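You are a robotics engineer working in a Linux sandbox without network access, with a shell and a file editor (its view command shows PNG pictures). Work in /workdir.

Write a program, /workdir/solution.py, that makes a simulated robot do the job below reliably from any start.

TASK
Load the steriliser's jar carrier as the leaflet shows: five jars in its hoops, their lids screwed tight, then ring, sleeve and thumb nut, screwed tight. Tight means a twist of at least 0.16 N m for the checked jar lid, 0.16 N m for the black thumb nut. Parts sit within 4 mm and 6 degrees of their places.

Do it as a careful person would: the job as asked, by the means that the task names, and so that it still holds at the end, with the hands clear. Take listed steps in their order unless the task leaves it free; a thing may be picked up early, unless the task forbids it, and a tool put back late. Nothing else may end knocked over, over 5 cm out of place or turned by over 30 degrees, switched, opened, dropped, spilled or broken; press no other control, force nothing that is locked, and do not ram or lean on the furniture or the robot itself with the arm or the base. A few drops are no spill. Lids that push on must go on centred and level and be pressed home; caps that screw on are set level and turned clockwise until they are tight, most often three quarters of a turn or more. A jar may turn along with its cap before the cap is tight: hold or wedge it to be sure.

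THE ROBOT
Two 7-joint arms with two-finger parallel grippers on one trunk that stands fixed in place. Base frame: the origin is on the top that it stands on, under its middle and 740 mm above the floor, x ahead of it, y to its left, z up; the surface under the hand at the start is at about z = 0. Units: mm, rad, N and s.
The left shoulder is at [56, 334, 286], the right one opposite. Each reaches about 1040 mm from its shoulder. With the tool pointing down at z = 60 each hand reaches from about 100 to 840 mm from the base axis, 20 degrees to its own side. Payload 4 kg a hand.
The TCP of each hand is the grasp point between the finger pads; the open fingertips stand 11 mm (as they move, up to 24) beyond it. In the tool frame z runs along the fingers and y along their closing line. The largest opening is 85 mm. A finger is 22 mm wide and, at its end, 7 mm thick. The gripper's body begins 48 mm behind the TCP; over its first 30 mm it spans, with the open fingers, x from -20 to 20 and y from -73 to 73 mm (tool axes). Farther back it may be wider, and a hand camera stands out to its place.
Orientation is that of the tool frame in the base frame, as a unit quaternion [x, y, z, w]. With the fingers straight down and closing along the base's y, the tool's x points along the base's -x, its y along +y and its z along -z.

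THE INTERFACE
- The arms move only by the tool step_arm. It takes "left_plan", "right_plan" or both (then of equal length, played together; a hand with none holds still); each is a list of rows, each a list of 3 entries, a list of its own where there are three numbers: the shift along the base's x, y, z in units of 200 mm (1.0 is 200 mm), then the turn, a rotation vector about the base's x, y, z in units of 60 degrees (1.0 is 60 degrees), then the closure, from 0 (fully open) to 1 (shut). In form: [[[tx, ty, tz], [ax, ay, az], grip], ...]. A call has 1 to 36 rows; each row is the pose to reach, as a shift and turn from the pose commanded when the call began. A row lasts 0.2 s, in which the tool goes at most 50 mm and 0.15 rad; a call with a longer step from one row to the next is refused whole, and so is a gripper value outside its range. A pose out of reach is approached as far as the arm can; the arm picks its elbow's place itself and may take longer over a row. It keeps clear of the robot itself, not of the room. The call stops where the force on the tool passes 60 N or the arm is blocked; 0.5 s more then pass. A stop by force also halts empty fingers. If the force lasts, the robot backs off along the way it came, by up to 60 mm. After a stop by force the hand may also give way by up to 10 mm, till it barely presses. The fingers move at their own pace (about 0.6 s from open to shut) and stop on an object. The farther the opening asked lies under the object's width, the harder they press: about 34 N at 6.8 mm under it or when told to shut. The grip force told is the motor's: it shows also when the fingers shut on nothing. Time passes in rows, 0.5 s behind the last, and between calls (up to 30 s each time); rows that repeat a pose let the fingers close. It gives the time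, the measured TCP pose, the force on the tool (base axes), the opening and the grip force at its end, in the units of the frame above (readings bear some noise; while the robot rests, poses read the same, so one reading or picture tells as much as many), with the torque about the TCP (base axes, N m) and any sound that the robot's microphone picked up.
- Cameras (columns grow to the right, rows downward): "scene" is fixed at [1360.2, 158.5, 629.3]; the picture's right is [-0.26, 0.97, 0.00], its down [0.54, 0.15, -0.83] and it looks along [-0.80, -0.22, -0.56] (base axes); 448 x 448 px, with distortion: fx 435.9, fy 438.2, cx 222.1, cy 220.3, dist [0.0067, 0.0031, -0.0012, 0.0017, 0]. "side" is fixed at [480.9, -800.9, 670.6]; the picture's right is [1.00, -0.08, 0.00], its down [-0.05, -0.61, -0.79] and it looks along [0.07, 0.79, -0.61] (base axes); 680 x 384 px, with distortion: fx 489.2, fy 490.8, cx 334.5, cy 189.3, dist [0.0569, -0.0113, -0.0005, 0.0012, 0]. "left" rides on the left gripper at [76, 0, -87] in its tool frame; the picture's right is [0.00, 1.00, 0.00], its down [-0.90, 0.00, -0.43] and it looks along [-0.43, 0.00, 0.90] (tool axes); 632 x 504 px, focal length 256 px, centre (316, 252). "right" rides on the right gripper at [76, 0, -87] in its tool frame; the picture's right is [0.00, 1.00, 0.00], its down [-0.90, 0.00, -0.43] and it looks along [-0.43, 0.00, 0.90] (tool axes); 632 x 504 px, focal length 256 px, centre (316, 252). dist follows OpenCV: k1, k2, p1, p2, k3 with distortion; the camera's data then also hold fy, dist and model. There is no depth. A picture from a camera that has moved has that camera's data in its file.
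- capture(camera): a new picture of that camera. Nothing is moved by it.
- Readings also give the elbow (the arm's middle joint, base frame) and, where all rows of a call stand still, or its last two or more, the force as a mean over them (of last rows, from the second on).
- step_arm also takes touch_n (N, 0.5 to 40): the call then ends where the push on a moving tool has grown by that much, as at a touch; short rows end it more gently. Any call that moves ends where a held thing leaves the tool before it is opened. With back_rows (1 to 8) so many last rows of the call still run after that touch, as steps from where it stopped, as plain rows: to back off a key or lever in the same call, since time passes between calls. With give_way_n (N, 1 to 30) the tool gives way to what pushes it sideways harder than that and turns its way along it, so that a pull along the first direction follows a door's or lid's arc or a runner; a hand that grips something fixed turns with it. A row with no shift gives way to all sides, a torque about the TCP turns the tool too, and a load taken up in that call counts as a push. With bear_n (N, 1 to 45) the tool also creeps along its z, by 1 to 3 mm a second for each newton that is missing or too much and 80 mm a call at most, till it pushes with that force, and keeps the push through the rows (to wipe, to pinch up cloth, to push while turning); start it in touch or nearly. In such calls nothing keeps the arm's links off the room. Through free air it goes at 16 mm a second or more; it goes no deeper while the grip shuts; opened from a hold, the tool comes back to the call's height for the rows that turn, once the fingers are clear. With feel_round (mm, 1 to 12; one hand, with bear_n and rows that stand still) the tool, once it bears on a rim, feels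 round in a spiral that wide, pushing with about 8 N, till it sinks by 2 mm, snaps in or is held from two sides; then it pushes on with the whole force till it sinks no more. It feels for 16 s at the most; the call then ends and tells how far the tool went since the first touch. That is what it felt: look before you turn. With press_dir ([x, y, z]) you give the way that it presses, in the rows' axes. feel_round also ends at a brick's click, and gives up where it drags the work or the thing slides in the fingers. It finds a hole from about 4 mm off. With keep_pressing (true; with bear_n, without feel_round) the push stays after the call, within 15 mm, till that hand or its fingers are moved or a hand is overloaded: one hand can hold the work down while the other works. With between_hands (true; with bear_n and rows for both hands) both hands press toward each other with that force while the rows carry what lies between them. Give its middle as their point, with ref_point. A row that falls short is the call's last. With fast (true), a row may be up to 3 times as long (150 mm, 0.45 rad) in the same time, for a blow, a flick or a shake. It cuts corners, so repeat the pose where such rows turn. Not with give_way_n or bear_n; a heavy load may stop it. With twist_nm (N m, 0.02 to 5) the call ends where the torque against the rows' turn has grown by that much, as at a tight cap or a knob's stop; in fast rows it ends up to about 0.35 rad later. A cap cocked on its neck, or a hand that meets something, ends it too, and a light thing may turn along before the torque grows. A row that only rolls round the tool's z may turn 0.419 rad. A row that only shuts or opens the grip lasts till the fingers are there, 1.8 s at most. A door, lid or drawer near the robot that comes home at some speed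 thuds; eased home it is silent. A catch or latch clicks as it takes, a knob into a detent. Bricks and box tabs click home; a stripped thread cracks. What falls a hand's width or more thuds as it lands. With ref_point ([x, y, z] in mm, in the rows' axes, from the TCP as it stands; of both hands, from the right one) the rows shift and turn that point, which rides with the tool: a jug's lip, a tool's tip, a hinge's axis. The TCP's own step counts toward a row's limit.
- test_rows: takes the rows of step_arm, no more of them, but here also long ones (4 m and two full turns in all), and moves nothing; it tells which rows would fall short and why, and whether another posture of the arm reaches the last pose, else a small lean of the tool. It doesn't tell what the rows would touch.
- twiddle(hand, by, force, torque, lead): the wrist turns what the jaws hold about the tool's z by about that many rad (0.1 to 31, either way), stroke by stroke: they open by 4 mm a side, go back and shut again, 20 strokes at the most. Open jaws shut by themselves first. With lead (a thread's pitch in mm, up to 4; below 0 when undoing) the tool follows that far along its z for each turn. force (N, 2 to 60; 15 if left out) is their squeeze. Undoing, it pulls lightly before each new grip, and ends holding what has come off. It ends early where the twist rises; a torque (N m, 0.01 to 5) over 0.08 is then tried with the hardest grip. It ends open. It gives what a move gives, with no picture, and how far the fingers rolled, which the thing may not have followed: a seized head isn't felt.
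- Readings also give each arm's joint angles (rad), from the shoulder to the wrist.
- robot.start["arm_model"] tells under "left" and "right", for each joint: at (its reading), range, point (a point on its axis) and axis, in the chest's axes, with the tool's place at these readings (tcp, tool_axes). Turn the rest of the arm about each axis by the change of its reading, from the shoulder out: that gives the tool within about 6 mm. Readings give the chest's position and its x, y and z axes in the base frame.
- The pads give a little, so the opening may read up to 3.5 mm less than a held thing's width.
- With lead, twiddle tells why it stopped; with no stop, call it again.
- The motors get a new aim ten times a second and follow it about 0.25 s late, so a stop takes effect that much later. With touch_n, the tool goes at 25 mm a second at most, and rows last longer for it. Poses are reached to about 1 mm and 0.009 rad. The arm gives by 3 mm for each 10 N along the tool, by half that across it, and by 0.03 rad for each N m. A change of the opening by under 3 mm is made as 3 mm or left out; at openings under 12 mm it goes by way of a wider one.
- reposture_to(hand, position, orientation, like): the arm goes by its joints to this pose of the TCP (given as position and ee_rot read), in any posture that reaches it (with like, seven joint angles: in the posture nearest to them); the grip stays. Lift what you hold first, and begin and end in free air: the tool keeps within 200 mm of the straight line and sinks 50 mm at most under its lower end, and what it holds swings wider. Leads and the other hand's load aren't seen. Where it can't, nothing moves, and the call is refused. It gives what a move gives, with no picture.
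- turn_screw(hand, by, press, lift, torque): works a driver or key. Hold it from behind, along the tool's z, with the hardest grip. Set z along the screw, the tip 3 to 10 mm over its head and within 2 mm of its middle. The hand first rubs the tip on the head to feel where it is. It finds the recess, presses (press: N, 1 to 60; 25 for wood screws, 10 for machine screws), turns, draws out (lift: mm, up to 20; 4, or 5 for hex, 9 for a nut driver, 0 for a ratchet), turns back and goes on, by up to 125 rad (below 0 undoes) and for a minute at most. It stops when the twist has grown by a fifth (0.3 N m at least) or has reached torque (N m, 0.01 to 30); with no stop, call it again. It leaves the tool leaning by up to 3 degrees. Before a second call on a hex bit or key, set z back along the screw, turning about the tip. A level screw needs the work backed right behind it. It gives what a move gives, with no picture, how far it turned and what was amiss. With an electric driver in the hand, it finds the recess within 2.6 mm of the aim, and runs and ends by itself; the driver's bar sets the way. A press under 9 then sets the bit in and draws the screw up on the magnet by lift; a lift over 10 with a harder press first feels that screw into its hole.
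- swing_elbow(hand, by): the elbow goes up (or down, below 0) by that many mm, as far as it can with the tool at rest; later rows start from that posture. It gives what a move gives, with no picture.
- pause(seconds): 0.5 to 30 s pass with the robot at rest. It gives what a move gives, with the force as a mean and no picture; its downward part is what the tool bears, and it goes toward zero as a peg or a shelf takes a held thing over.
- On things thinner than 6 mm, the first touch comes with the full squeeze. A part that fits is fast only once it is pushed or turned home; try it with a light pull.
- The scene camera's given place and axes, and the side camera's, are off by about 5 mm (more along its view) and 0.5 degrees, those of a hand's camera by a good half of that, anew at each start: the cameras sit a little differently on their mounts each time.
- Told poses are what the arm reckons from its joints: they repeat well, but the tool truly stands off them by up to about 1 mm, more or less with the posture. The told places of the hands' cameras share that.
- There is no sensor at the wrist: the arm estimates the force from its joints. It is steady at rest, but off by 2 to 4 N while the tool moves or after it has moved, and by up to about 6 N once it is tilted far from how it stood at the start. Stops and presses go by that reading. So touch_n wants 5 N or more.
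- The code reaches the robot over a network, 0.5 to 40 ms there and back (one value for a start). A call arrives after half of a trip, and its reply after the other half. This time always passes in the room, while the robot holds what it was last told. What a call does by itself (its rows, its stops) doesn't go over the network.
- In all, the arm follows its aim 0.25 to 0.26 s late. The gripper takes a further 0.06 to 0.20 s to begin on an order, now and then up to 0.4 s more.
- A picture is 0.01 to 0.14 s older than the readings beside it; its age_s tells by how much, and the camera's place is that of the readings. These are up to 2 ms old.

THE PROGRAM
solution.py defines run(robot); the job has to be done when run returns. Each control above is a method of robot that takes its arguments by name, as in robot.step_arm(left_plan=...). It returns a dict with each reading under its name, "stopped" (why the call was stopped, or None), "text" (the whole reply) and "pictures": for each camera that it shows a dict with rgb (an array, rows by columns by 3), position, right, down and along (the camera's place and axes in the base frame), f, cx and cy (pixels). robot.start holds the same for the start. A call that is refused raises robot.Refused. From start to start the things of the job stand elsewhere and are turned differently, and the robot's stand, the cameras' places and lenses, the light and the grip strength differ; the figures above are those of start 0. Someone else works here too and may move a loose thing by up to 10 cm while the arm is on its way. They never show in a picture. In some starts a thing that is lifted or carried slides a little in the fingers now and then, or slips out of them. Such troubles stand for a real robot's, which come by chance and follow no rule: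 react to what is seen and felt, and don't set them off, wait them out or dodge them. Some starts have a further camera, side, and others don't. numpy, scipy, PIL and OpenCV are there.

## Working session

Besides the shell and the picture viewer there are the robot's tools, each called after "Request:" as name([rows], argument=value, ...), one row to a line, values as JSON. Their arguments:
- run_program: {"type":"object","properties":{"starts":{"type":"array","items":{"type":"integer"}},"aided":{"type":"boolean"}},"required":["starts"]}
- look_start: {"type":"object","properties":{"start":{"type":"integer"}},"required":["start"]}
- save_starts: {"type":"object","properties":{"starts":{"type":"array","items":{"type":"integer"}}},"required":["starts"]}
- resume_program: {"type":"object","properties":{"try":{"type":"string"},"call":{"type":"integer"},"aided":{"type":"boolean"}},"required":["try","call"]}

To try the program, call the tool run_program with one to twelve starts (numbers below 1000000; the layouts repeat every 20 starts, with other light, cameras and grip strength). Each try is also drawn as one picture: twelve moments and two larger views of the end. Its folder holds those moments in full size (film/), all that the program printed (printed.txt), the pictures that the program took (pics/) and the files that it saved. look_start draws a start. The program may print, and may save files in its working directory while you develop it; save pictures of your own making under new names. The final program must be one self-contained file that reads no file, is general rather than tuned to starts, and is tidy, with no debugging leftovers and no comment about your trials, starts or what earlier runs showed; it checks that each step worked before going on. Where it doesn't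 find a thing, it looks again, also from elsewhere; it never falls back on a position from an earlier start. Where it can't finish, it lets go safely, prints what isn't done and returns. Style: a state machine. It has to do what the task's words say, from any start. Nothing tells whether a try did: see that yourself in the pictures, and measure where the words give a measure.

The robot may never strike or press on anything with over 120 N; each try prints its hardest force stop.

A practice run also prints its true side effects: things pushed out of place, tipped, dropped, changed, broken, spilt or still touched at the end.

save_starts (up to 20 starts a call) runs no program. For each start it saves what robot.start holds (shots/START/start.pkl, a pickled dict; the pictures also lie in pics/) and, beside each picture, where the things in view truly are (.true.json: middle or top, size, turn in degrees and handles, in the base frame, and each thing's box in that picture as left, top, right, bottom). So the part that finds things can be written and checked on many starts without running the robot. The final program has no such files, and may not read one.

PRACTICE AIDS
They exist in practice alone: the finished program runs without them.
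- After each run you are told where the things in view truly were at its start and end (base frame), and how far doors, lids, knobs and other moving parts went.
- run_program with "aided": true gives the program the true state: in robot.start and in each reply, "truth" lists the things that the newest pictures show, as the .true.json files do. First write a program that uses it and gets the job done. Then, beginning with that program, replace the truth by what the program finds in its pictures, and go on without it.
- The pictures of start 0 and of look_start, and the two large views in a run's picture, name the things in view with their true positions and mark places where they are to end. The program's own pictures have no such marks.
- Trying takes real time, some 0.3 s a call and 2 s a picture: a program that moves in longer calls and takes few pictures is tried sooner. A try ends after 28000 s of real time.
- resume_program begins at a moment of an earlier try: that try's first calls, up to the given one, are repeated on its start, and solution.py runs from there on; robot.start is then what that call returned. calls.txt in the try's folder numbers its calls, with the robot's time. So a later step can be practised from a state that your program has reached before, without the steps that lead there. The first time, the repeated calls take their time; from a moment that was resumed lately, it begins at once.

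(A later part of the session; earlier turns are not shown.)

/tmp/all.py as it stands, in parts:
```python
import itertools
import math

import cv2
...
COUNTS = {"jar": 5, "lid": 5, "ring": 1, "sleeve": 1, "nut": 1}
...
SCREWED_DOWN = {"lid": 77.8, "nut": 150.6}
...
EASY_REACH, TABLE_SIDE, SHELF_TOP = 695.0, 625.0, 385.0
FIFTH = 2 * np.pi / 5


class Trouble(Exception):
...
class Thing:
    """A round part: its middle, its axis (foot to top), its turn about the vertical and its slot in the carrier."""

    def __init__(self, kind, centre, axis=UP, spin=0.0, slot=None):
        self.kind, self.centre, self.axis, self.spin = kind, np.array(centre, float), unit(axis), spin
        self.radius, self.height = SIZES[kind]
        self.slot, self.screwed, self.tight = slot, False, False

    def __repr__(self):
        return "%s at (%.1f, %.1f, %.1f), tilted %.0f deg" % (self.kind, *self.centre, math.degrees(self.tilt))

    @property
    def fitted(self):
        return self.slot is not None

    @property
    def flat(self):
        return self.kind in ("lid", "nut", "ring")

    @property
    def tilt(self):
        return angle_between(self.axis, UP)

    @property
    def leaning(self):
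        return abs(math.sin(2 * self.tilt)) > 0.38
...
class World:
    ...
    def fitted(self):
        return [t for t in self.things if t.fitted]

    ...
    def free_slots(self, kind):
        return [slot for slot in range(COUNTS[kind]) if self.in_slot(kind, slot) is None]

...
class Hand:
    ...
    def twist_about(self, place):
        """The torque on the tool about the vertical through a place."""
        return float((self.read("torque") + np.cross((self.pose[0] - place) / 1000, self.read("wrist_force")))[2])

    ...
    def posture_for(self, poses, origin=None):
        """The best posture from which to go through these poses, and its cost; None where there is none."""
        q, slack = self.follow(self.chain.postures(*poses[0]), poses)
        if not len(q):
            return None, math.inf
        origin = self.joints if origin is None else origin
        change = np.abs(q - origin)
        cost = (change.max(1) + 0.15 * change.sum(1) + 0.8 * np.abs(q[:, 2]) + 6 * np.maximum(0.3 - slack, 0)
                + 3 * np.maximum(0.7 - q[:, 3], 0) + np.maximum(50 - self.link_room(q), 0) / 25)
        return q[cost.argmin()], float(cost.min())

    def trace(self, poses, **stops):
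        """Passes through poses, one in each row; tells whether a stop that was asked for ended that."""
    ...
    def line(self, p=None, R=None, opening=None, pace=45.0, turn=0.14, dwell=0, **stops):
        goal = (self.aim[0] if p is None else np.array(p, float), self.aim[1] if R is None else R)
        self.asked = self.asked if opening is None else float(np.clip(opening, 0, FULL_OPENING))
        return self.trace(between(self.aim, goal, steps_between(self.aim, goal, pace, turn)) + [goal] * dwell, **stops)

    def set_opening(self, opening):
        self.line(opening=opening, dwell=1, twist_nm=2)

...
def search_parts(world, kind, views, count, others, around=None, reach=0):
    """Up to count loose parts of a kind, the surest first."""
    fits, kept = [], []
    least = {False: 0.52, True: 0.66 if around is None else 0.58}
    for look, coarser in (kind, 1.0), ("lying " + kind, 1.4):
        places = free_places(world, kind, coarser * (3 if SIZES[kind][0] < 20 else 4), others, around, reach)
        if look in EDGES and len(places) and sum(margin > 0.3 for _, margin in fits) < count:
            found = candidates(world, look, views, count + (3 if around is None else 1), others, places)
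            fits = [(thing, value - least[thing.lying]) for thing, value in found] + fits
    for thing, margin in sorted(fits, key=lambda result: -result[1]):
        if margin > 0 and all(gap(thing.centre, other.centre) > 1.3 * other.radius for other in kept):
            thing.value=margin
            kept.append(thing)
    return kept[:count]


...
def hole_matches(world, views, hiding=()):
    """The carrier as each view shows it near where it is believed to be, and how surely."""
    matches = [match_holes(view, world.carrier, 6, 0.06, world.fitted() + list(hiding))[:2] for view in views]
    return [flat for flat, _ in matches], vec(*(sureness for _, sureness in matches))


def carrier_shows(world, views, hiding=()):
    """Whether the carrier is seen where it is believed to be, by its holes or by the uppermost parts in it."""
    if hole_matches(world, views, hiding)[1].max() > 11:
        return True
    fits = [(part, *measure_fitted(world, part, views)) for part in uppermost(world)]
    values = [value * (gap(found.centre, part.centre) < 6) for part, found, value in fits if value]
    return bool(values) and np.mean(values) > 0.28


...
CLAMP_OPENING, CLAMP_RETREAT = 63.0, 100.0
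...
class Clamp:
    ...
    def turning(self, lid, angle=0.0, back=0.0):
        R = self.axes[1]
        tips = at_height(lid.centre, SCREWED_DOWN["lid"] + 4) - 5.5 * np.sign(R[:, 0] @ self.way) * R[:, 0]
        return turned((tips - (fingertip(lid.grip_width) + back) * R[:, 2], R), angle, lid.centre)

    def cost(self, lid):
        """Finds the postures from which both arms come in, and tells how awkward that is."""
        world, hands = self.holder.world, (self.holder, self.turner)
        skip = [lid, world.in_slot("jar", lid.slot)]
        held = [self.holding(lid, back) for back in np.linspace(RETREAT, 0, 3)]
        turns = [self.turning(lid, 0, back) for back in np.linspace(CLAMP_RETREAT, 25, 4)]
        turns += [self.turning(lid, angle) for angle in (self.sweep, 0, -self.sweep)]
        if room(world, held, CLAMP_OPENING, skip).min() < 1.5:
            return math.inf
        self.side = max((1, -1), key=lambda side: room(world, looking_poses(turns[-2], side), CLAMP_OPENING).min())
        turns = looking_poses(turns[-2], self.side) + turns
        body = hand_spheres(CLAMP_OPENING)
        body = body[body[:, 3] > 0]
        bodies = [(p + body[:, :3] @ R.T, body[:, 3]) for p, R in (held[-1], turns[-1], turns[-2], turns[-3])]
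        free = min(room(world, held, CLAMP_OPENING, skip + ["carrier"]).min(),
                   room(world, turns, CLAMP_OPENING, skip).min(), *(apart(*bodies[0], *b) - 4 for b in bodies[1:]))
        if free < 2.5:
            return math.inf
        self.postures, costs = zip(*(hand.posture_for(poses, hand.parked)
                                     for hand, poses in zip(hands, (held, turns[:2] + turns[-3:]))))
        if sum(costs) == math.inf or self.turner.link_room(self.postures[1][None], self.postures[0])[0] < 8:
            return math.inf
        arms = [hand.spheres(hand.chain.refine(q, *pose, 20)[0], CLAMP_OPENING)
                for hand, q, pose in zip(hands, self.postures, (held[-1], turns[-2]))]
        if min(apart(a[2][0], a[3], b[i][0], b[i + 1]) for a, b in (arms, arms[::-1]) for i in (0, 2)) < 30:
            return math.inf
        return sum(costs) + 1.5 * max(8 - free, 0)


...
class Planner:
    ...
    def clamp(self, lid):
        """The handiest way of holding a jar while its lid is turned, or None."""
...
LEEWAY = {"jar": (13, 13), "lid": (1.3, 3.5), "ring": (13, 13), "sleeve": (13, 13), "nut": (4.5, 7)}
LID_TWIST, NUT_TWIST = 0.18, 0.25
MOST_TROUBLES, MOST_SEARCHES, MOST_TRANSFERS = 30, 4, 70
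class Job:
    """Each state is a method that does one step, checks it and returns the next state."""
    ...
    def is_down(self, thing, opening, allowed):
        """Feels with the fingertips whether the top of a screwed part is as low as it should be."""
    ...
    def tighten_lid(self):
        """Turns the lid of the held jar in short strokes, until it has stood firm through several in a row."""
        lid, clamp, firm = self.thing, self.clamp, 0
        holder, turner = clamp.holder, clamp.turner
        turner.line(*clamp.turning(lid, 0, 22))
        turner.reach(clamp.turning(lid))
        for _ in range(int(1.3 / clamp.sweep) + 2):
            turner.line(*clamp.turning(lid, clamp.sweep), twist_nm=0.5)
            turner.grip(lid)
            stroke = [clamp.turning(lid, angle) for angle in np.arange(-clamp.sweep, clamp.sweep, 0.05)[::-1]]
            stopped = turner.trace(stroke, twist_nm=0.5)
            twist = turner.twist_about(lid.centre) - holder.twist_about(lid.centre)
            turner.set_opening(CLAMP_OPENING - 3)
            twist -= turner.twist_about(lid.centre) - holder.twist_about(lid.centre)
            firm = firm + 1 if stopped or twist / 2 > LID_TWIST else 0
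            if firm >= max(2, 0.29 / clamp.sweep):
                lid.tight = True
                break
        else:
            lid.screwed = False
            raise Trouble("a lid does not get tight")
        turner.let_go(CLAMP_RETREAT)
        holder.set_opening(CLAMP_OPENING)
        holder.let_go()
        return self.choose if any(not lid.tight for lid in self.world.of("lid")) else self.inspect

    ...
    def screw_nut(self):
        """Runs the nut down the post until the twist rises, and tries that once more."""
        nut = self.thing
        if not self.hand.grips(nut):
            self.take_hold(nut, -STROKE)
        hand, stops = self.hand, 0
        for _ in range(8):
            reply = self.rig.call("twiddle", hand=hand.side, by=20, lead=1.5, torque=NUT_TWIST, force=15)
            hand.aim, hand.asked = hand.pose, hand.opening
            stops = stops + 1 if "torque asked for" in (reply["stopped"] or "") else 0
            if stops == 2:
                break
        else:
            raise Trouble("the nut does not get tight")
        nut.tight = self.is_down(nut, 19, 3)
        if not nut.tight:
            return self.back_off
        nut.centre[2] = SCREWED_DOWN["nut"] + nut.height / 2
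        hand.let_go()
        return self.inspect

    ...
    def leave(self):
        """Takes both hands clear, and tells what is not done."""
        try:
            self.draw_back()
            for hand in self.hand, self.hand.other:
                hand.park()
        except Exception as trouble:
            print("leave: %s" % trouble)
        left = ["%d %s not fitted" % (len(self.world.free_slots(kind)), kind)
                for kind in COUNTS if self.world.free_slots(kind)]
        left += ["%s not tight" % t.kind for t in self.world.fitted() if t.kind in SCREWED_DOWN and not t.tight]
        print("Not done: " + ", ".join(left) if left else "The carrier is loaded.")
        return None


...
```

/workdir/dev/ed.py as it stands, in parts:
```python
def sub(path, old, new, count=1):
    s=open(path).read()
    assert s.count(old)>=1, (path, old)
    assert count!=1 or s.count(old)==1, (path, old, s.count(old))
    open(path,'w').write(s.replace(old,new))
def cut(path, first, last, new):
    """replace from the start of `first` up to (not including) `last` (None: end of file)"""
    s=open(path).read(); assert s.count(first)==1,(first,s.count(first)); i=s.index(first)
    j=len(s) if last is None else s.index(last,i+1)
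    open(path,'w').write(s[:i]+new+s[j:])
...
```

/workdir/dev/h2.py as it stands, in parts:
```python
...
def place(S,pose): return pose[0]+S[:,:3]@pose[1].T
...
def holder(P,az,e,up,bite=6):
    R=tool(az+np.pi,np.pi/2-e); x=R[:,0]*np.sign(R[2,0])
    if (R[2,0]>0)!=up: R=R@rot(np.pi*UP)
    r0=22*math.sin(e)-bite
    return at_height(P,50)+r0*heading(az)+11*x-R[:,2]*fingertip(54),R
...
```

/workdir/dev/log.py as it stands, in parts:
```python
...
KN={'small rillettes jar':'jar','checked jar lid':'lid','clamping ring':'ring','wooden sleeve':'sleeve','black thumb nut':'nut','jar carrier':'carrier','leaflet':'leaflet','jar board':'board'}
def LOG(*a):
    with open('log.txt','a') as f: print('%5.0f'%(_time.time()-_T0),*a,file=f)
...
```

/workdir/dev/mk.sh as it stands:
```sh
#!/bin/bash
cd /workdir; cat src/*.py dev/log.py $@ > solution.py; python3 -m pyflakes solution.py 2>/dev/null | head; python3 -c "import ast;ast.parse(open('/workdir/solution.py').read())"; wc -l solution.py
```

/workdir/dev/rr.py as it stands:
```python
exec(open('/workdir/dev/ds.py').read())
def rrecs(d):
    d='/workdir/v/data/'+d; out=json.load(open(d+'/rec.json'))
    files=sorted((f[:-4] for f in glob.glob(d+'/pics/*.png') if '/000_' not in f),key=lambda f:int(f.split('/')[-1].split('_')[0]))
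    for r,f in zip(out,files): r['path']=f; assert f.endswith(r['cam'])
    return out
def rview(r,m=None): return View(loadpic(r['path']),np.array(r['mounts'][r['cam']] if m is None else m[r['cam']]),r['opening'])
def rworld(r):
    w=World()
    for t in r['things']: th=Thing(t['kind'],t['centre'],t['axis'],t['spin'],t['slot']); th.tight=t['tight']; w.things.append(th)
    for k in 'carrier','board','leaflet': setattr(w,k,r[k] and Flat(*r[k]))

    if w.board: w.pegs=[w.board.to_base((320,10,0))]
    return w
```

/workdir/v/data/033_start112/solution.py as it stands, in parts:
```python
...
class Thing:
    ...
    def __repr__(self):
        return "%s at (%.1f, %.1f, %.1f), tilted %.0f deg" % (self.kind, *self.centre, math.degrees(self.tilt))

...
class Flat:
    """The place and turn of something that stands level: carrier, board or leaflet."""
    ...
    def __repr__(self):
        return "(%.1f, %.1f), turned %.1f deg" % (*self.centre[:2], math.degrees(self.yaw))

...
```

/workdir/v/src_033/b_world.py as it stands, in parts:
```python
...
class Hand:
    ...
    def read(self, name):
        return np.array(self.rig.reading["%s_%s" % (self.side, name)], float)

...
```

```bash
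cd /workdir; cat > dev/slip.py <<'E'
import json,re,sys,glob,math
for d in sorted(glob.glob('runs/02[3-9]_*')+glob.glob('runs/03*_*')):
    try: L=open(d+'/log.txt').read().split('\n')
    except: continue
    kind=None
    for i,l in enumerate(L):
        if 'STATE fetch' in l: kind=l.split()[4]
        if 'left the tool' in l and 'TROUBLE' not in l:
            n=int(re.search(r'#(\d+)',l).group(1)); p=[float(x) for x in re.search(r'\[(.*?)\]',l).group(1).split()]
            try: R=json.load(open(d+'/rec.json'))
            except Exception:
                s=open(d+'/rec.json').read(); s=s[:s.rfind(', {"things"')]+']'; R=json.loads(s)
            before=[r for r in R if r['n']<n]; after=[r for r in R if r['n']>n][:8]
            old=[t for r in before[-12:] for t in r['truth'] if t['k']==kind]
            new={}
            for r in after:
                for t in r['truth']:
                    if t['k']==kind and all(math.dist(t['centre'],o['centre'])>4 for o in old): new[tuple(round(x) for x in t['centre'])]=(t['tilt'],t['foot_top_z'])
            c=before[-1]['carrier']
            print(d[5:],kind,p,'gap to carrier %.0f'%math.dist(p[:2],c[:2]),[(k,v,'r%.0f'%math.dist(k[:2],c[:2])) for k,v in new.items()])
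E
python3 dev/slip.py
```

```text
024_start2 lid [431.4, -46.9, 118.9] gap to carrier 65 [((429, -47, 83), (0, [78.0, 88.0]), 'r68')]
024_start2 lid [431.9, -45.7, 119.2] gap to carrier 65 [((429, -47, 83), (0, [78.0, 88.0]), 'r68')]
024_start2 lid [431.8, -45.8, 119.5] gap to carrier 65 [((429, -47, 83), (0, [78.0, 88.0]), 'r68')]
024_start2 lid [431.3, -45.8, 119.4] gap to carrier 65 [((429, -47, 83), (0, [78.0, 88.0]), 'r68')]
024_start2 lid [431.5, -46.1, 118.9] gap to carrier 65 [((429, -47, 83), (0, [78.0, 88.0]), 'r68')]
024_start2 lid [431.5, -46.4, 119.1] gap to carrier 65 [((429, -47, 83), (0, [78.0, 88.0]), 'r68')]
024_start2 lid [431.3, -45.9, 118.7] gap to carrier 65 [((429, -47, 83), (0, [78.0, 88.0]), 'r68')]
024_start2 lid [431.7, -45.5, 118.7] gap to carrier 65 [((429, -47, 83), (0, [78.0, 88.0]), 'r68')]
024_start2 lid [432.4, -46.3, 119.0] gap to carrier 64 [((429, -47, 83), (0, [78.0, 88.0]), 'r68')]
024_start2 lid [428.9, -47.0, 116.9] gap to carrier 68 [((475, 18, 101), (0, [95.0, 106.0]), 'r67'), ((475, 18, 83), (0, [78.0, 88.0]), 'r67')]
024_start2 lid [428.4, -47.8, 116.7] gap to carrier 68 [((475, 18, 101), (0, [95.0, 106.0]), 'r67'), ((475, 18, 83), (0, [78.0, 88.0]), 'r67')]
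024_start2 lid [428.0, -47.8, 117.2] gap to carrier 69 [((475, 18, 101), (0, [95.0, 106.0]), 'r67'), ((475, 18, 83), (0, [78.0, 88.0]), 'r67')]
024_start2 lid [474.5, 18.2, 119.1] gap to carrier 67 [((475, 18, 83), (0, [78.0, 88.0]), 'r67')]
024_start2 lid [473.9, 17.8, 118.6] gap to carrier 67 [((475, 18, 83), (0, [78.0, 88.0]), 'r67')]
024_start2 lid [473.9, 18.5, 119.1] gap to carrier 67 [((475, 18, 83), (0, [78.0, 88.0]), 'r67')]
024_start2 lid [473.5, 18.0, 119.6] gap to carrier 67 [((475, 18, 83), (0, [78.0, 88.0]), 'r67')]
024_start2 lid [473.4, 18.7, 118.8] gap to carrier 68 [((475, 18, 83), (0, [78.0, 88.0]), 'r67')]
024_start2 lid [474.5, 19.4, 119.0] gap to carrier 68 [((475, 18, 83), (0, [78.0, 88.0]), 'r67')]
024_start2 lid [473.5, 18.3, 118.8] gap to carrier 67 [((475, 18, 83), (0, [78.0, 88.0]), 'r67')]
024_start2 lid [473.5, 18.2, 119.3] gap to carrier 67 [((475, 18, 83), (0, [78.0, 88.0]), 'r67')]
024_start2 lid [474.1, 18.6, 118.6] gap to carrier 67 [((475, 18, 83), (0, [78.0, 88.0]), 'r67')]
024_start2 lid [474.8, 19.9, 116.9] gap to carrier 68 []
024_start2 lid [474.7, 18.0, 116.3] gap to carrier 67 []
024_start2 lid [475.0, 19.2, 117.4] gap to carrier 68 []
024_start2 lid [475.1, 18.6, 116.8] gap to carrier 67 []
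024_start2 lid [474.3, 19.4, 116.7] gap to carrier 68 []
024_start2 lid [474.6, 19.0, 116.5] gap to carrier 68 []
024_start2 lid [475.2, 19.0, 116.7] gap to carrier 67 []
024_start2 lid [475.3, 19.3, 117.3] gap to carrier 68 []
024_start2 lid [475.9, 20.1, 112.3] gap to carrier 68 []
024_start2 lid [473.6, 18.1, 112.2] gap to carrier 67 [((549, -4, 101), (0, [96.0, 107.0]), 'r66'), ((549, -5, 83), (0, [78.0, 88.0]), 'r65')]
024_start2 lid [548.8, -4.7, 119.3] gap to carrier 67 [((549, -5, 83), (0, [78.0, 88.0]), 'r67'), ((550, -82, 109), (0, [103.0, 114.0]), 'r66'), ((550, -83, 83), (0, [78.0, 88.0]), 'r66')]
024_start2 lid [548.8, -5.0, 119.6] gap to carrier 67 [((549, -5, 83), (0, [78.0, 88.0]), 'r67'), ((550, -82, 109), (0, [103.0, 114.0]), 'r66'), ((550, -83, 83), (0, [78.0, 88.0]), 'r66')]
024_start2 lid [549.0, -3.9, 119.6] gap to carrier 67 [((549, -5, 83), (0, [78.0, 88.0]), 'r67'), ((550, -82, 109), (0, [103.0, 114.0]), 'r66'), ((550, -83, 83), (0, [78.0, 88.0]), 'r66')]
024_start2 lid [547.9, -4.5, 118.7] gap to carrier 66 [((549, -5, 83), (0, [78.0, 88.0]), 'r67'), ((550, -82, 109), (0, [103.0, 114.0]), 'r66'), ((550, -83, 83), (0, [78.0, 88.0]), 'r66')]
024_start2 lid [549.3, -82.1, 119.2] gap to carrier 65 [((550, -83, 83), (0, [78.0, 88.0]), 'r66'), ((640, 63, 17), (0, [12.0, 23.0]), 'r180'), ((478, -107, 97), (2, [91.0, 104.0]), 'r64'), ((478, -108, 85), (0, [80.0, 91.0]), 'r65')]
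024_start2 lid [548.4, -81.9, 118.7] gap to carrier 64 [((550, -83, 83), (0, [78.0, 88.0]), 'r66'), ((640, 63, 17), (0, [12.0, 23.0]), 'r180'), ((478, -107, 97), (2, [91.0, 104.0]), 'r64'), ((478, -108, 85), (0, [80.0, 91.0]), 'r65')]
024_start2 lid [549.5, -81.8, 119.0] gap to carrier 65 [((550, -83, 83), (0, [78.0, 88.0]), 'r66'), ((640, 63, 17), (0, [12.0, 23.0]), 'r180'), ((478, -107, 97), (2, [91.0, 104.0]), 'r64'), ((478, -108, 85), (0, [80.0, 91.0]), 'r65')]
024_start2 lid [548.8, -82.3, 119.2] gap to carrier 65 [((550, -83, 83), (0, [78.0, 88.0]), 'r66'), ((640, 63, 17), (0, [12.0, 23.0]), 'r180'), ((478, -107, 97), (2, [91.0, 104.0]), 'r64'), ((478, -108, 85), (0, [80.0, 91.0]), 'r65')]
024_start2 lid [477.8, -107.4, 118.7] gap to carrier 65 []
024_start2 lid [477.3, -106.9, 118.8] gap to carrier 65 []
024_start2 lid [478.0, -107.3, 118.5] gap to carrier 65 []
024_start2 lid [479.0, -106.9, 118.6] gap to carrier 64 []
024_start2 lid [478.1, -107.0, 118.0] gap to carrier 64 []
024_start2 lid [478.6, -107.9, 118.1] gap to carrier 65 []
024_start2 lid [478.4, -106.6, 118.0] gap to carrier 64 []
024_start2 lid [477.8, -107.0, 118.5] gap to carrier 65 []
024_start2 lid [477.8, -108.7, 118.1] gap to carrier 66 []
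024_start2 lid [476.4, -109.1, 111.8] gap to carrier 68 []
024_start2 lid [475.6, -108.4, 111.5] gap to carrier 68 []
024_start2 lid [475.9, -109.8, 115.9] gap to carrier 69 []
024_start2 lid [476.1, -109.2, 116.6] gap to carrier 68 []
024_start2 lid [476.6, -108.2, 116.4] gap to carrier 67 []
024_start2 lid [475.8, -109.0, 115.9] gap to carrier 68 []
024_start2 lid [476.6, -108.6, 116.3] gap to carrier 68 []
024_start2 lid [475.7, -109.1, 111.8] gap to carrier 68 []
024_start2 lid [475.2, -109.1, 115.9] gap to carrier 69 []
024_start2 lid [478.5, -106.6, 116.0] gap to carrier 64 []
024_start2 lid [479.2, -106.7, 115.8] gap to carrier 64 []
024_start2 lid [478.6, -106.6, 115.4] gap to carrier 64 []
024_start2 lid [479.5, -106.5, 115.5] gap to carrier 64 []
024_start2 lid [478.6, -106.6, 116.0] gap to carrier 64 []
024_start2 lid [479.3, -106.8, 116.0] gap to carrier 64 []
024_start2 lid [478.6, -106.0, 115.8] gap to carrier 63 []
024_start4 lid [406.9, -39.3, 119.1] gap to carrier 64 [((403, -40, 83), (0, [78.0, 88.0]), 'r68'), ((475, -75, 100), (0, [95.0, 106.0]), 'r65'), ((474, -75, 83), (0, [78.0, 88.0]), 'r65')]
024_start4 lid [407.3, -39.8, 119.8] gap to carrier 64 [((403, -40, 83), (0, [78.0, 88.0]), 'r68'), ((475, -75, 100), (0, [95.0, 106.0]), 'r65'), ((474, -75, 83), (0, [78.0, 88.0]), 'r65')]
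024_start4 lid [406.2, -39.0, 119.2] gap to carrier 64 [((403, -40, 83), (0, [78.0, 88.0]), 'r68'), ((475, -75, 100), (0, [95.0, 106.0]), 'r65'), ((474, -75, 83), (0, [78.0, 88.0]), 'r65')]
024_start4 lid [474.5, -74.3, 119.3] gap to carrier 65 [((474, -75, 83), (0, [78.0, 88.0]), 'r66'), ((418, 34, 102), (0, [97.0, 107.0]), 'r64'), ((417, 35, 83), (0, [78.0, 88.0]), 'r65')]
024_start4 lid [418.8, 35.3, 119.3] gap to carrier 65 [((417, 35, 83), (0, [78.0, 88.0]), 'r66'), ((494, 49, 102), (3, [95.0, 109.0]), 'r67'), ((418, 35, 83), (0, [78.0, 88.0]), 'r65'), ((493, 47, 83), (0, [78.0, 88.0]), 'r64')]
024_start4 lid [418.0, 35.5, 119.2] gap to carrier 65 [((417, 35, 83), (0, [78.0, 88.0]), 'r66'), ((494, 49, 102), (3, [95.0, 109.0]), 'r67'), ((418, 35, 83), (0, [78.0, 88.0]), 'r65'), ((493, 47, 83), (0, [78.0, 88.0]), 'r64')]
024_start4 lid [493.0, 48.4, 119.3] gap to carrier 65 [((493, 47, 83), (0, [78.0, 88.0]), 'r64'), ((633, -45, 17), (0, [12.0, 23.0]), 'r173')]
024_start4 lid [493.9, 49.1, 118.7] gap to carrier 66 [((493, 47, 83), (0, [78.0, 88.0]), 'r64'), ((633, -45, 17), (0, [12.0, 23.0]), 'r173')]
024_start4 lid [493.5, 48.3, 119.0] gap to carrier 65 [((493, 47, 83), (0, [78.0, 88.0]), 'r64'), ((633, -45, 17), (0, [12.0, 23.0]), 'r173')]
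024_start4 lid [528.8, -20.0, 118.4] gap to carrier 65 [((529, -20, 83), (0, [78.0, 88.0]), 'r65')]
024_start5 lid [374.1, -77.3, 119.1] gap to carrier 65 [((372, -76, 83), (0, [78.0, 88.0]), 'r67'), ((443, -112, 102), (0, [97.0, 107.0]), 'r65'), ((443, -112, 83), (0, [78.0, 88.0]), 'r65')]
024_start5 lid [373.0, -76.9, 118.8] gap to carrier 66 [((372, -76, 83), (0, [78.0, 88.0]), 'r67'), ((443, -112, 102), (0, [97.0, 107.0]), 'r65'), ((443, -112, 83), (0, [78.0, 88.0]), 'r65')]
024_start5 lid [373.4, -77.1, 118.3] gap to carrier 66 [((372, -76, 83), (0, [78.0, 88.0]), 'r67'), ((443, -112, 102), (0, [97.0, 107.0]), 'r65'), ((443, -112, 83), (0, [78.0, 88.0]), 'r65')]
024_start5 lid [441.5, -113.0, 118.6] gap to carrier 66 [((443, -112, 83), (0, [78.0, 88.0]), 'r65'), ((386, -1, 101), (0, [96.0, 107.0]), 'r66'), ((443, -111, 83), (0, [78.0, 88.0]), 'r64'), ((385, 0, 83), (0, [78.0, 88.0]), 'r67')]
024_start5 lid [442.3, -112.9, 118.9] gap to carrier 66 [((443, -112, 83), (0, [78.0, 88.0]), 'r65'), ((386, -1, 101), (0, [96.0, 107.0]), 'r66'), ((443, -111, 83), (0, [78.0, 88.0]), 'r64'), ((385, 0, 83), (0, [78.0, 88.0]), 'r67')]
024_start5 lid [387.4, -1.6, 118.9] gap to carrier 65 [((385, 0, 83), (0, [78.0, 88.0]), 'r68'), ((497, -56, 103), (0, [98.0, 109.0]), 'r64'), ((385, 1, 83), (0, [78.0, 88.0]), 'r68'), ((498, -55, 83), (0, [78.0, 88.0]), 'r65')]
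024_start5 lid [386.8, -2.3, 119.4] gap to carrier 65 [((385, 0, 83), (0, [78.0, 88.0]), 'r68'), ((497, -56, 103), (0, [98.0, 109.0]), 'r64'), ((385, 1, 83), (0, [78.0, 88.0]), 'r68'), ((498, -55, 83), (0, [78.0, 88.0]), 'r65')]
024_start5 lid [386.8, -1.3, 118.7] gap to carrier 65 [((385, 0, 83), (0, [78.0, 88.0]), 'r68'), ((497, -56, 103), (0, [98.0, 109.0]), 'r64'), ((385, 1, 83), (0, [78.0, 88.0]), 'r68'), ((498, -55, 83), (0, [78.0, 88.0]), 'r65')]
024_start5 lid [498.4, -56.5, 118.8] gap to carrier 66 [((498, -55, 83), (0, [78.0, 88.0]), 'r66')]
024_start5 lid [498.0, -56.6, 119.1] gap to carrier 66 [((498, -55, 83), (0, [78.0, 88.0]), 'r66')]
024_start5 lid [497.9, -56.0, 111.2] gap to carrier 66 [((498, -55, 83), (0, [78.0, 88.0]), 'r66')]
024_start5 lid [497.4, -56.2, 118.9] gap to carrier 65 [((498, -55, 83), (0, [78.0, 88.0]), 'r66')]
024_start5 lid [498.4, -57.8, 118.6] gap to carrier 66 [((498, -55, 83), (0, [78.0, 88.0]), 'r66')]
024_start5 lid [496.7, -56.1, 118.9] gap to carrier 64 [((498, -55, 83), (0, [78.0, 88.0]), 'r66')]
024_start5 lid [462.5, 10.0, 119.5] gap to carrier 65 [((462, 11, 83), (0, [78.0, 88.0]), 'r66')]
024_start5 lid [462.4, 10.1, 118.4] gap to carrier 65 [((462, 11, 83), (0, [78.0, 88.0]), 'r66')]
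025_start2 lid [475.4, -109.4, 119.0] gap to carrier 66 []
025_start2 lid [475.9, -108.6, 118.8] gap to carrier 65 []
025_start2 lid [475.6, -109.1, 118.6] gap to carrier 66 []
025_start2 lid [476.3, -108.6, 119.1] gap to carrier 65 []
025_start2 lid [475.9, -108.7, 118.3] gap to carrier 65 []
025_start2 lid [475.8, -108.2, 119.5] gap to carrier 65 []
025_start2 lid [474.7, -110.4, 112.2] gap to carrier 67 []
025_start2 lid [476.0, -108.3, 119.0] gap to carrier 65 []
025_start2 lid [475.5, -108.9, 118.2] gap to carrier 66 []
025_start2 lid [475.7, -109.1, 119.3] gap to carrier 66 []
025_start2 lid [474.5, -108.2, 118.8] gap to carrier 65 []
025_start2 lid [475.7, -107.9, 116.8] gap to carrier 65 []
025_start2 lid [475.2, -108.4, 110.5] gap to carrier 65 []
025_start2 lid [475.7, -108.1, 119.1] gap to carrier 65 []
025_start2 lid [475.6, -109.5, 119.5] gap to carrier 66 []
025_start2 lid [474.8, -109.1, 118.9] gap to carrier 66 []
025_start2 lid [476.0, -108.5, 116.3] gap to carrier 65 []
025_start2 lid [475.6, -108.3, 118.7] gap to carrier 65 []
025_start2 lid [475.6, -108.7, 119.6] gap to carrier 65 []
025_start2 lid [475.0, -108.7, 118.6] gap to carrier 66 []
025_start2 lid [475.0, -108.3, 118.5] gap to carrier 65 []
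025_start2 lid [475.4, -107.9, 118.6] gap to carrier 65 []
025_start2 lid [475.1, -108.9, 118.7] gap to carrier 66 []
025_start2 lid [475.9, -109.2, 112.4] gap to carrier 66 []
025_start2 lid [474.6, -108.6, 112.5] gap to carrier 66 []
025_start4 lid [473.8, -74.5, 118.9] gap to carrier 65 []
025_start4 lid [473.2, -74.2, 119.2] gap to carrier 64 []
025_start4 lid [472.7, -74.9, 119.7] gap to carrier 65 []
025_start4 lid [473.2, -75.0, 118.6] gap to carrier 65 []
025_start4 lid [472.7, -74.5, 118.8] gap to carrier 65 []
025_start4 lid [472.8, -75.2, 118.8] gap to carrier 65 []
025_start4 lid [472.9, -74.9, 119.7] gap to carrier 65 []
025_start4 lid [473.2, -74.5, 118.5] gap to carrier 65 []
025_start4 lid [473.5, -74.2, 118.7] gap to carrier 65 []
025_start4 lid [473.2, -75.4, 120.1] gap to carrier 66 []
025_start4 lid [473.7, -74.9, 119.0] gap to carrier 65 []
025_start4 lid [473.0, -74.4, 118.8] gap to carrier 65 []
025_start4 lid [473.6, -74.4, 119.3] gap to carrier 65 []
025_start4 lid [472.9, -75.4, 118.8] gap to carrier 66 []
025_start4 lid [473.3, -75.3, 118.7] gap to carrier 66 []
025_start4 lid [472.6, -75.1, 119.0] gap to carrier 65 []
025_start4 lid [472.8, -75.3, 118.7] gap to carrier 66 []
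025_start4 lid [472.0, -75.3, 119.1] gap to carrier 65 []
025_start4 lid [473.1, -75.3, 119.4] gap to carrier 66 []
025_start4 lid [472.6, -75.3, 118.8] gap to carrier 66 []
025_start4 lid [472.4, -74.9, 119.4] gap to carrier 65 []
025_start4 lid [472.3, -74.4, 116.5] gap to carrier 65 []
025_start4 lid [472.1, -74.7, 118.8] gap to carrier 65 []
025_start4 lid [472.9, -74.1, 118.5] gap to carrier 64 []
025_start4 lid [472.7, -74.0, 119.0] gap to carrier 64 []
025_start4 lid [472.7, -74.4, 119.2] gap to carrier 65 []
025_start4 lid [472.6, -74.2, 118.4] gap to carrier 64 []
026_start41 jar [558.4, -20.1, 115.7] gap to carrier 84 [((618, -51, 45), (0, [12.0, 78.0]), 'r139')]
026_start46 jar [496.1, -202.7, 115.0] gap to carrier 74 [((559, -243, 45), (0, [12.0, 78.0]), 'r135')]
026_start49 jar [498.0, -181.4, 116.4] gap to carrier 79 [((545, -228, 45), (0, [12.0, 78.0]), 'r131')]
027_start60 lid [771.3, 202.1, 44.4] gap to carrier 389 [((769, 277, 5), (0, [0.0, 11.0]), 'r430')]
027_start69 ring [369.0, 45.8, 64.0] gap to carrier 202 [((318, 61, 23), (0, [12.0, 34.0]), 'r250')]
028_start64 ring [607.0, 93.0, 115.6] gap to carrier 178 [((629, 107, 23), (0, [12.0, 34.0]), 'r204')]
028_start67 sleeve [654.8, 236.1, 62.3] gap to carrier 312 [((707, 249, 17), (64, [-3.0, 38.0]), 'r356')]
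029_start80 jar [449.8, -142.7, 115.2] gap to carrier 132 [((417, -102, 197), (4, [162.0, 232.0]), 'r102'), ((417, -187, 197), (4, [162.0, 232.0]), 'r181'), ((465, -360, 278), (8, [240.0, 316.0]), 'r349'), ((575, -237, 279), (10, [240.0, 318.0]), 'r252'), ((506, -74, 277), (4, [242.0, 312.0]), 'r76'), ((306, -495, 367), (4, [331.0, 402.0]), 'r508')]
030_start103 nut [768.8, 185.6, 48.5] gap to carrier 312 [((819, 211, 11), (21, [-4.0, 26.0]), 'r368')]
030_start107 jar [411.9, -199.6, 77.2] gap to carrier 197 [((356, -213, 45), (0, [12.0, 78.0]), 'r230')]
030_start111 jar [479.5, -124.8, 118.4] gap to carrier 116 [((468, -179, 45), (0, [12.0, 78.0]), 'r169')]
033_start128 ring [594.4, 86.4, 131.6] gap to carrier 164 [((619, 100, 23), (0, [12.0, 34.0]), 'r192')]
```

```bash
cd /workdir; cat dev/ed.py; head -c 1200 runs/033_start113/calls.txt; echo; grep -n "value" dev/log.py | cut -c1-160
```

```text
def sub(path, old, new, count=1):
    s=open(path).read()
    assert s.count(old)>=1, (path, old)
    assert count!=1 or s.count(old)==1, (path, old, s.count(old))
    open(path,'w').write(s.replace(old,new))
def cut(path, first, last, new):
    """replace from the start of `first` up to (not including) `last` (None: end of file)"""
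    s=open(path).read(); assert s.count(first)==1,(first,s.count(first)); i=s.index(first)
    j=len(s) if last is None else s.index(last,i+1)
    open(path,'w').write(s[:i]+new+s[j:])
A,B,C,D,E,F=('/workdir/src/%s.py'%n for n in('a_geom','b_world','c_view','d_find','e_plan','f_job'))
1 0.8 s step_arm
2 1.5 s step_arm
3 15.9 s reposture_to
4 24.4 s reposture_to
5 24.4 s capture
6 33.0 s reposture_to
7 33.0 s capture
8 36.0 s reposture_to
9 36.0 s capture
10 40.2 s reposture_to
11 47.0 s reposture_to
12 47.0 s capture
13 55.4 s reposture_to
14 55.4 s capture
15 60.4 s reposture_to
16 62.8 s reposture_to
17 62.8 s capture
18 77.0 s reposture_to
19 77.0 s capture
20 83.7 s reposture_to
21 83.7 s capture
22 90.2 s reposture_to
23 90.2 s capture
24 94.2 s reposture_to
25 97.6 s reposture_to
26 97.7 s capture
27 104.2 s reposture_to
28 104.3 s capture
29 110.7 s reposture_to
30 110.7 s capture
31 128.6 s reposture_to
32 128.6 s capture
33 129.6 s step_arm
34 129.6 s capture
35 131.6 s step_arm
36 133.4 s reposture_to
37 133.4 s capture
38 134.4 s step_arm
39 134.4 s capture
40 135.4 s step_arm
41 137.0 s step_arm
42 138.8 s step_arm
43 138.8 s capture
44 141.4 s step_arm
45 141.4 s capture
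46 142.9 s step_arm
47 145.5 s step_arm
48 146.8 s step_arm
49 147.8 s step_arm
50 149.6 s reposture_to
51 151.4 s reposture_to
52 151.4 s capture
53 152.3 s step_arm
54 152.4 s capture
55 154.3 s step_arm
56 156.0 s reposture_to
57 156.0 s capture
58 157.2 s step_arm
59 157.2 s cap
48:_wrap('search_parts',lambda r,w,kind,*a:' | '.join('%s v%.2f %s'%(t,t.value,_err(t) if len(a)>3 else '') for t in r) or 'no '+kind)
```

```bash
cd /workdir; cat dev/tw.py | head -30; python3 dev/tw.py runs/033_start120 runs/033_start113 | cut -c1-200 | head -14; grep -h "twid" runs/033_start120/log.txt | cut -c1-330
```

```text
import sys,re
for d in sys.argv[1:]:
    L=open(d+'/log.txt').read().split('\n'); print(d[5:]); cur=None
    for i,l in enumerate(L):
        if 'STATE' in l:
            if cur: print('  ',cur); cur=None
            if 'STATE tighten_lid' in l: m=re.search(r'holder (\w)\w+ rise (\d+) lean (\d+) sweep (\d+)',l); cur='%s e%s l%s s%s:'%m.groups()
        elif cur and 'TW' in l:
            m=re.search(r' w ([\d.]+) ([\d.]+) .*TW (\S+) (\S+)',l); w,f,a,b=map(float,m.groups())
            m2=re.search(r' w ([\d.]+) ([\d.]+) .*TW (\S+) (\S+)',L[i+1])
            if 'twist_nm=0.5' in l and f>10 and m2:
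                w2,f2,a2,b2=map(float,m2.groups()); cur+=' %.2f/%.2f%s(%.0f)'%(a-a2,b2-b,'S' if 'stop' in l or 'ended' in l else '',f)
        elif cur and 'TROUBLE' in l: cur+=' '+l[6:]
033_start120
   r e14 l0 s17: -0.06/-0.05S(21) 0.01/-0.03S(21)
   l e50 l10 s5: 0.36/0.31(19) 0.27/0.16(18) 0.36/0.24(19) 0.40/0.23(19)
   l e25 l0 s17: -0.13/-0.13S(16) -0.03/-0.04S(20)
   l e14 l0 s17: 0.24/0.28(20) 0.15/0.11(17) -0.09/-0.05S(15) 0.49/0.44(18)
   r e14 l0 s17: -0.26/-0.17S(20) -0.09/-0.11S(19)
033_start113
   l e14 l0 s17: 0.26/0.16(23) -0.06/-0.08S(21)
   l e14 l0 s17: 0.25/0.18(21) -0.14/-0.13S(16)
   r e14 l0 s17: 0.44/0.61(19) -0.14/0.00S(20)
   r e14 l0 s17: 0.30/0.21(21) -0.19/-0.28S(23)
   l e50 l10 s5: 0.18/0.29(20) 0.29/0.25(18) 0.32/0.39(22) -0.15/-0.23S(23)
 2292    #750 twid l t1313 [464.4 -11.9 182.9] yaw -56 tilt 1.0 Fz -1.4 Tz -0.08 w 47.3 0.1 by=20 lead=1.5 torque=0.25 force=15     fingers rolled: 16.93 strokes: 6
 2412    #751 twid l t1374 [464.3 -11.2 180.6] yaw -55 tilt 0.6 Fz -0.2 Tz -0.05 w 47.3 0.0 by=20 lead=1.5 torque=0.25 force=15     fingers rolled: 12.566 strokes: 5
 2518    #752 twid l t1427 [463.9 -11.3 179.4] yaw 75 tilt 1.0 Fz 1.1 Tz -0.07 w 47.3 0.0 by=20 lead=1.5 torque=0.25 force=15     fingers rolled: 7.871 strokes: 5 stopped: the twist at the wrist rose to the torque asked for
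 2540    #753 twid l t1439 [463.7 -11.4 179.2] yaw 71 tilt 1.0 Fz 0.3 Tz -0.03 w 47.3 0.0 by=20 lead=1.5 torque=0.25 force=15     fingers rolled: 0.035 strokes: 2 stopped: the twist at the wrist rose to the torque asked for
```

```bash
cd /workdir; python3 - <<'E'
exec(open('dev/ed.py').read())
sub(A,'''import itertools
import math
''','''"""Loads the steriliser's jar carrier: five jars, their lids, then ring, sleeve and thumb nut.

The hands' cameras find the carrier by the holes in its plate and the parts by their outlines. Each part is measured
from close by, carried low, checked in the fingers and lowered until it is felt to rest in its place. A lid is screwed
down and then tightened while the other hand holds its jar. The states of the job are the methods of Job.

Lengths are in mm, angles in rad and twists in N m; places are in the base frame unless told otherwise.
"""

import itertools
import math
''')
sub(B,'''FIFTH = 2 * np.pi / 5
''','''FIFTH = 2 * np.pi / 5
TIGHT = 0.16
''')
sub(B,'''    """A round part: its middle, its axis (foot to top), its turn about the vertical and its slot in the carrier."""
''','''    """A round part: its middle, its axis (foot to top), its turn about the vertical and its slot in the carrier.

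    Of a lid or the nut it is also noted whether it is screwed down, and the twist that it has withstood.
    """
''')
sub(B,"self.slot, self.screwed, self.tight = slot, False, False","self.slot, self.screwed, self.twist = slot, False, 0.0")
sub(B,'''    @property
    def flat(self):
''','''    @property
    def tight(self):
        return self.twist >= TIGHT

    @property
    def flat(self):
''')
sub(D,"            thing.value=margin\n","")
sub(D,'''    if hole_matches(world, views, hiding)[1].max() > 11:
        return True
''','''    by_holes = hole_matches(world, views, hiding)[1].max()
    if by_holes > 11:
        return True
''')
sub(D,"return bool(values) and np.mean(values) > 0.28","return bool(values) and np.mean(values) > (0.2 if by_holes > 8.5 else 0.28)")
sub(F,"LID_TWIST, NUT_TWIST = 0.18, 0.25","LID_TWIST, MOST_LID_TWIST, NUT_TWIST = 0.18, 0.5, 0.25")
sub(F,'''            turner.line(*clamp.turning(lid, clamp.sweep), twist_nm=0.5)
''','''            turner.line(*clamp.turning(lid, clamp.sweep), twist_nm=MOST_LID_TWIST)
''')
cut(F,"            stopped = turner.trace(stroke, twist_nm=0.5)","        else:\n            lid.screwed = False",'''            stopped = turner.trace(stroke, twist_nm=MOST_LID_TWIST)
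            loaded = clamp.twist(lid)
            turner.set_opening(CLAMP_OPENING - 3)
            twist = MOST_LID_TWIST if stopped else loaded - clamp.twist(lid)
            firm = firm + 1 if twist > LID_TWIST else 0
            if firm >= max(2, 0.29 / clamp.sweep):
                lid.twist = twist
                break
''')
sub(E,'''    def cost(self, lid):
''','''    def twist(self, lid):
        """The twist between lid and jar, as the mean of what the two arms feel."""
        return (self.turner.twist_about(lid.centre) - self.holder.twist_about(lid.centre)) / 2

    def cost(self, lid):
''')
sub(F,'''        nut.tight = self.is_down(nut, 19, 3)
        if not nut.tight:
            return self.back_off
        nut.centre[2] = SCREWED_DOWN["nut"] + nut.height / 2
''','''        if not self.is_down(nut, 19, 3):
            return self.back_off
        nut.centre[2], nut.twist = SCREWED_DOWN["nut"] + nut.height / 2, NUT_TWIST
''')
cut(F,"        left = [\"%d %s not fitted\"","        return None\n\n\ndef run",'''        screwed = [t for t in self.world.fitted() if t.kind in SCREWED_DOWN]
        left = ["%d %s not fitted" % (len(self.world.free_slots(kind)), kind)
                for kind in COUNTS if self.world.free_slots(kind)]
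        left += ["%s not tight" % t.kind for t in screwed if not t.tight]
        twists = ", ".join("%s %.2f" % (t.kind, t.twist) for t in screwed)
        print("Not done: " + ", ".join(left) if left else "The carrier is loaded. Twists in N m: " + twists)
''')
sub('dev/log.py',"t,t.value,","t,getattr(t,'value',0),")
E
grep -n "\.tight" src/*.py dev/*.py | cut -c1-150; cat src/*.py > /tmp/all.py; python3 dev/undef.py /tmp/all.py; awk 'length>120' /tmp/all.py; grep -n "__repr__\|%r" src/*.py; dev/mk.sh; timeout 500 python3 dev/mock.py 3 | cut -c1-300
```

```text
src/f_job.py:177:            elif thing.kind == "lid" and not thing.tight and not world.free_slots("lid"):
src/f_job.py:181:            elif thing.kind == "nut" and not thing.tight:
src/f_job.py:375:        return self.tighten_lid
src/f_job.py:414:        return self.choose if any(not lid.tight for lid in self.world.of("lid")) else self.inspect
src/f_job.py:500:        left += ["%s not tight" % t.kind for t in screwed if not t.tight]
dev/h7.py:17:        for k in order: j.thing=w.in_slot('lid',k); j.hold_jar(); j.tighten_lid()
dev/log.py:9:def _th(t): return dict(kind=t.kind,centre=t.centre.tolist(),axis=t.axis.tolist(),spin=t.spin,slot=t.slot,tight=t.tight,screwed=t.screwed
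dev/rr.py:10:    for t in r['things']: th=Thing(t['kind'],t['centre'],t['axis'],t['spin'],t['slot']); th.tight=t['tight']; w.things.append(th)
UNDEFINED self in top
unused local outer hand_spheres
unused local inner hand_spheres
unused local elbow link_spheres
unused local wrist link_spheres
unused local foot link_spheres
unused local turn between
unused local grip trace
unused local p trace
unused local R trace
unused local level route
unused local path pieces
unused local y beside_fingers
unused local tip beside_fingers
unused local centre beside
unused local axis beside
unused local radius beside
unused local half beside
unused local holes misses
unused local lens in_sight
unused local sights candidates
unused local least search_parts
unused local shell path
unused local ways clamp
unused local crossed clamp
unused local slant clamp
unused local shoulder laying
unused local yaw hover_over
unused globals {'run', 'Outline'}
unused attrs set()
undefined attrs set()
src/b_world.py:37:    def __repr__(self):
src/b_world.py:117:    def __repr__(self):
2450 solution.py
3 sim 860 cpu 35 tr 17  
```

```bash
cd /workdir; python3 - <<'E'
exec(open('dev/ed.py').read())
sub(B,'''    def __repr__(self):
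        return "%s at (%.1f, %.1f, %.1f), tilted %.0f deg" % (self.kind, *self.centre, math.degrees(self.tilt))

''','')
sub(B,'''    def __repr__(self):
        return "(%.1f, %.1f), turned %.1f deg" % (*self.centre[:2], math.degrees(self.yaw))

''','')
sub('dev/log.py',"def LOG(*a):",'''Thing.__repr__=lambda self:"%s at (%.1f, %.1f, %.1f), tilted %.0f deg" % (self.kind, *self.centre, math.degrees(self.tilt))
Flat.__repr__=lambda self:"(%.1f, %.1f), turned %.1f deg" % (*self.centre[:2], math.degrees(self.yaw))
def LOG(*a):''')
sub('dev/rr.py',"th.tight=t['tight']","th.twist=0.5*t['tight']")
E
cat > dev/final.sh <<'E'
#!/bin/bash
cd /workdir; cat src/*.py > solution.py; python3 -c "import ast;ast.parse(open('/workdir/solution.py').read())"; awk 'length>120' solution.py; wc -l solution.py; md5sum solution.py
E
chmod +x dev/final.sh; dev/final.sh; cp -r src v/src_034; df -h /workdir | tail -1
```

```text
2369 solution.py
86818bd3755afba493be1fce26396994  solution.py
/dev/vda        252G  7.4G   74G  10% /
```

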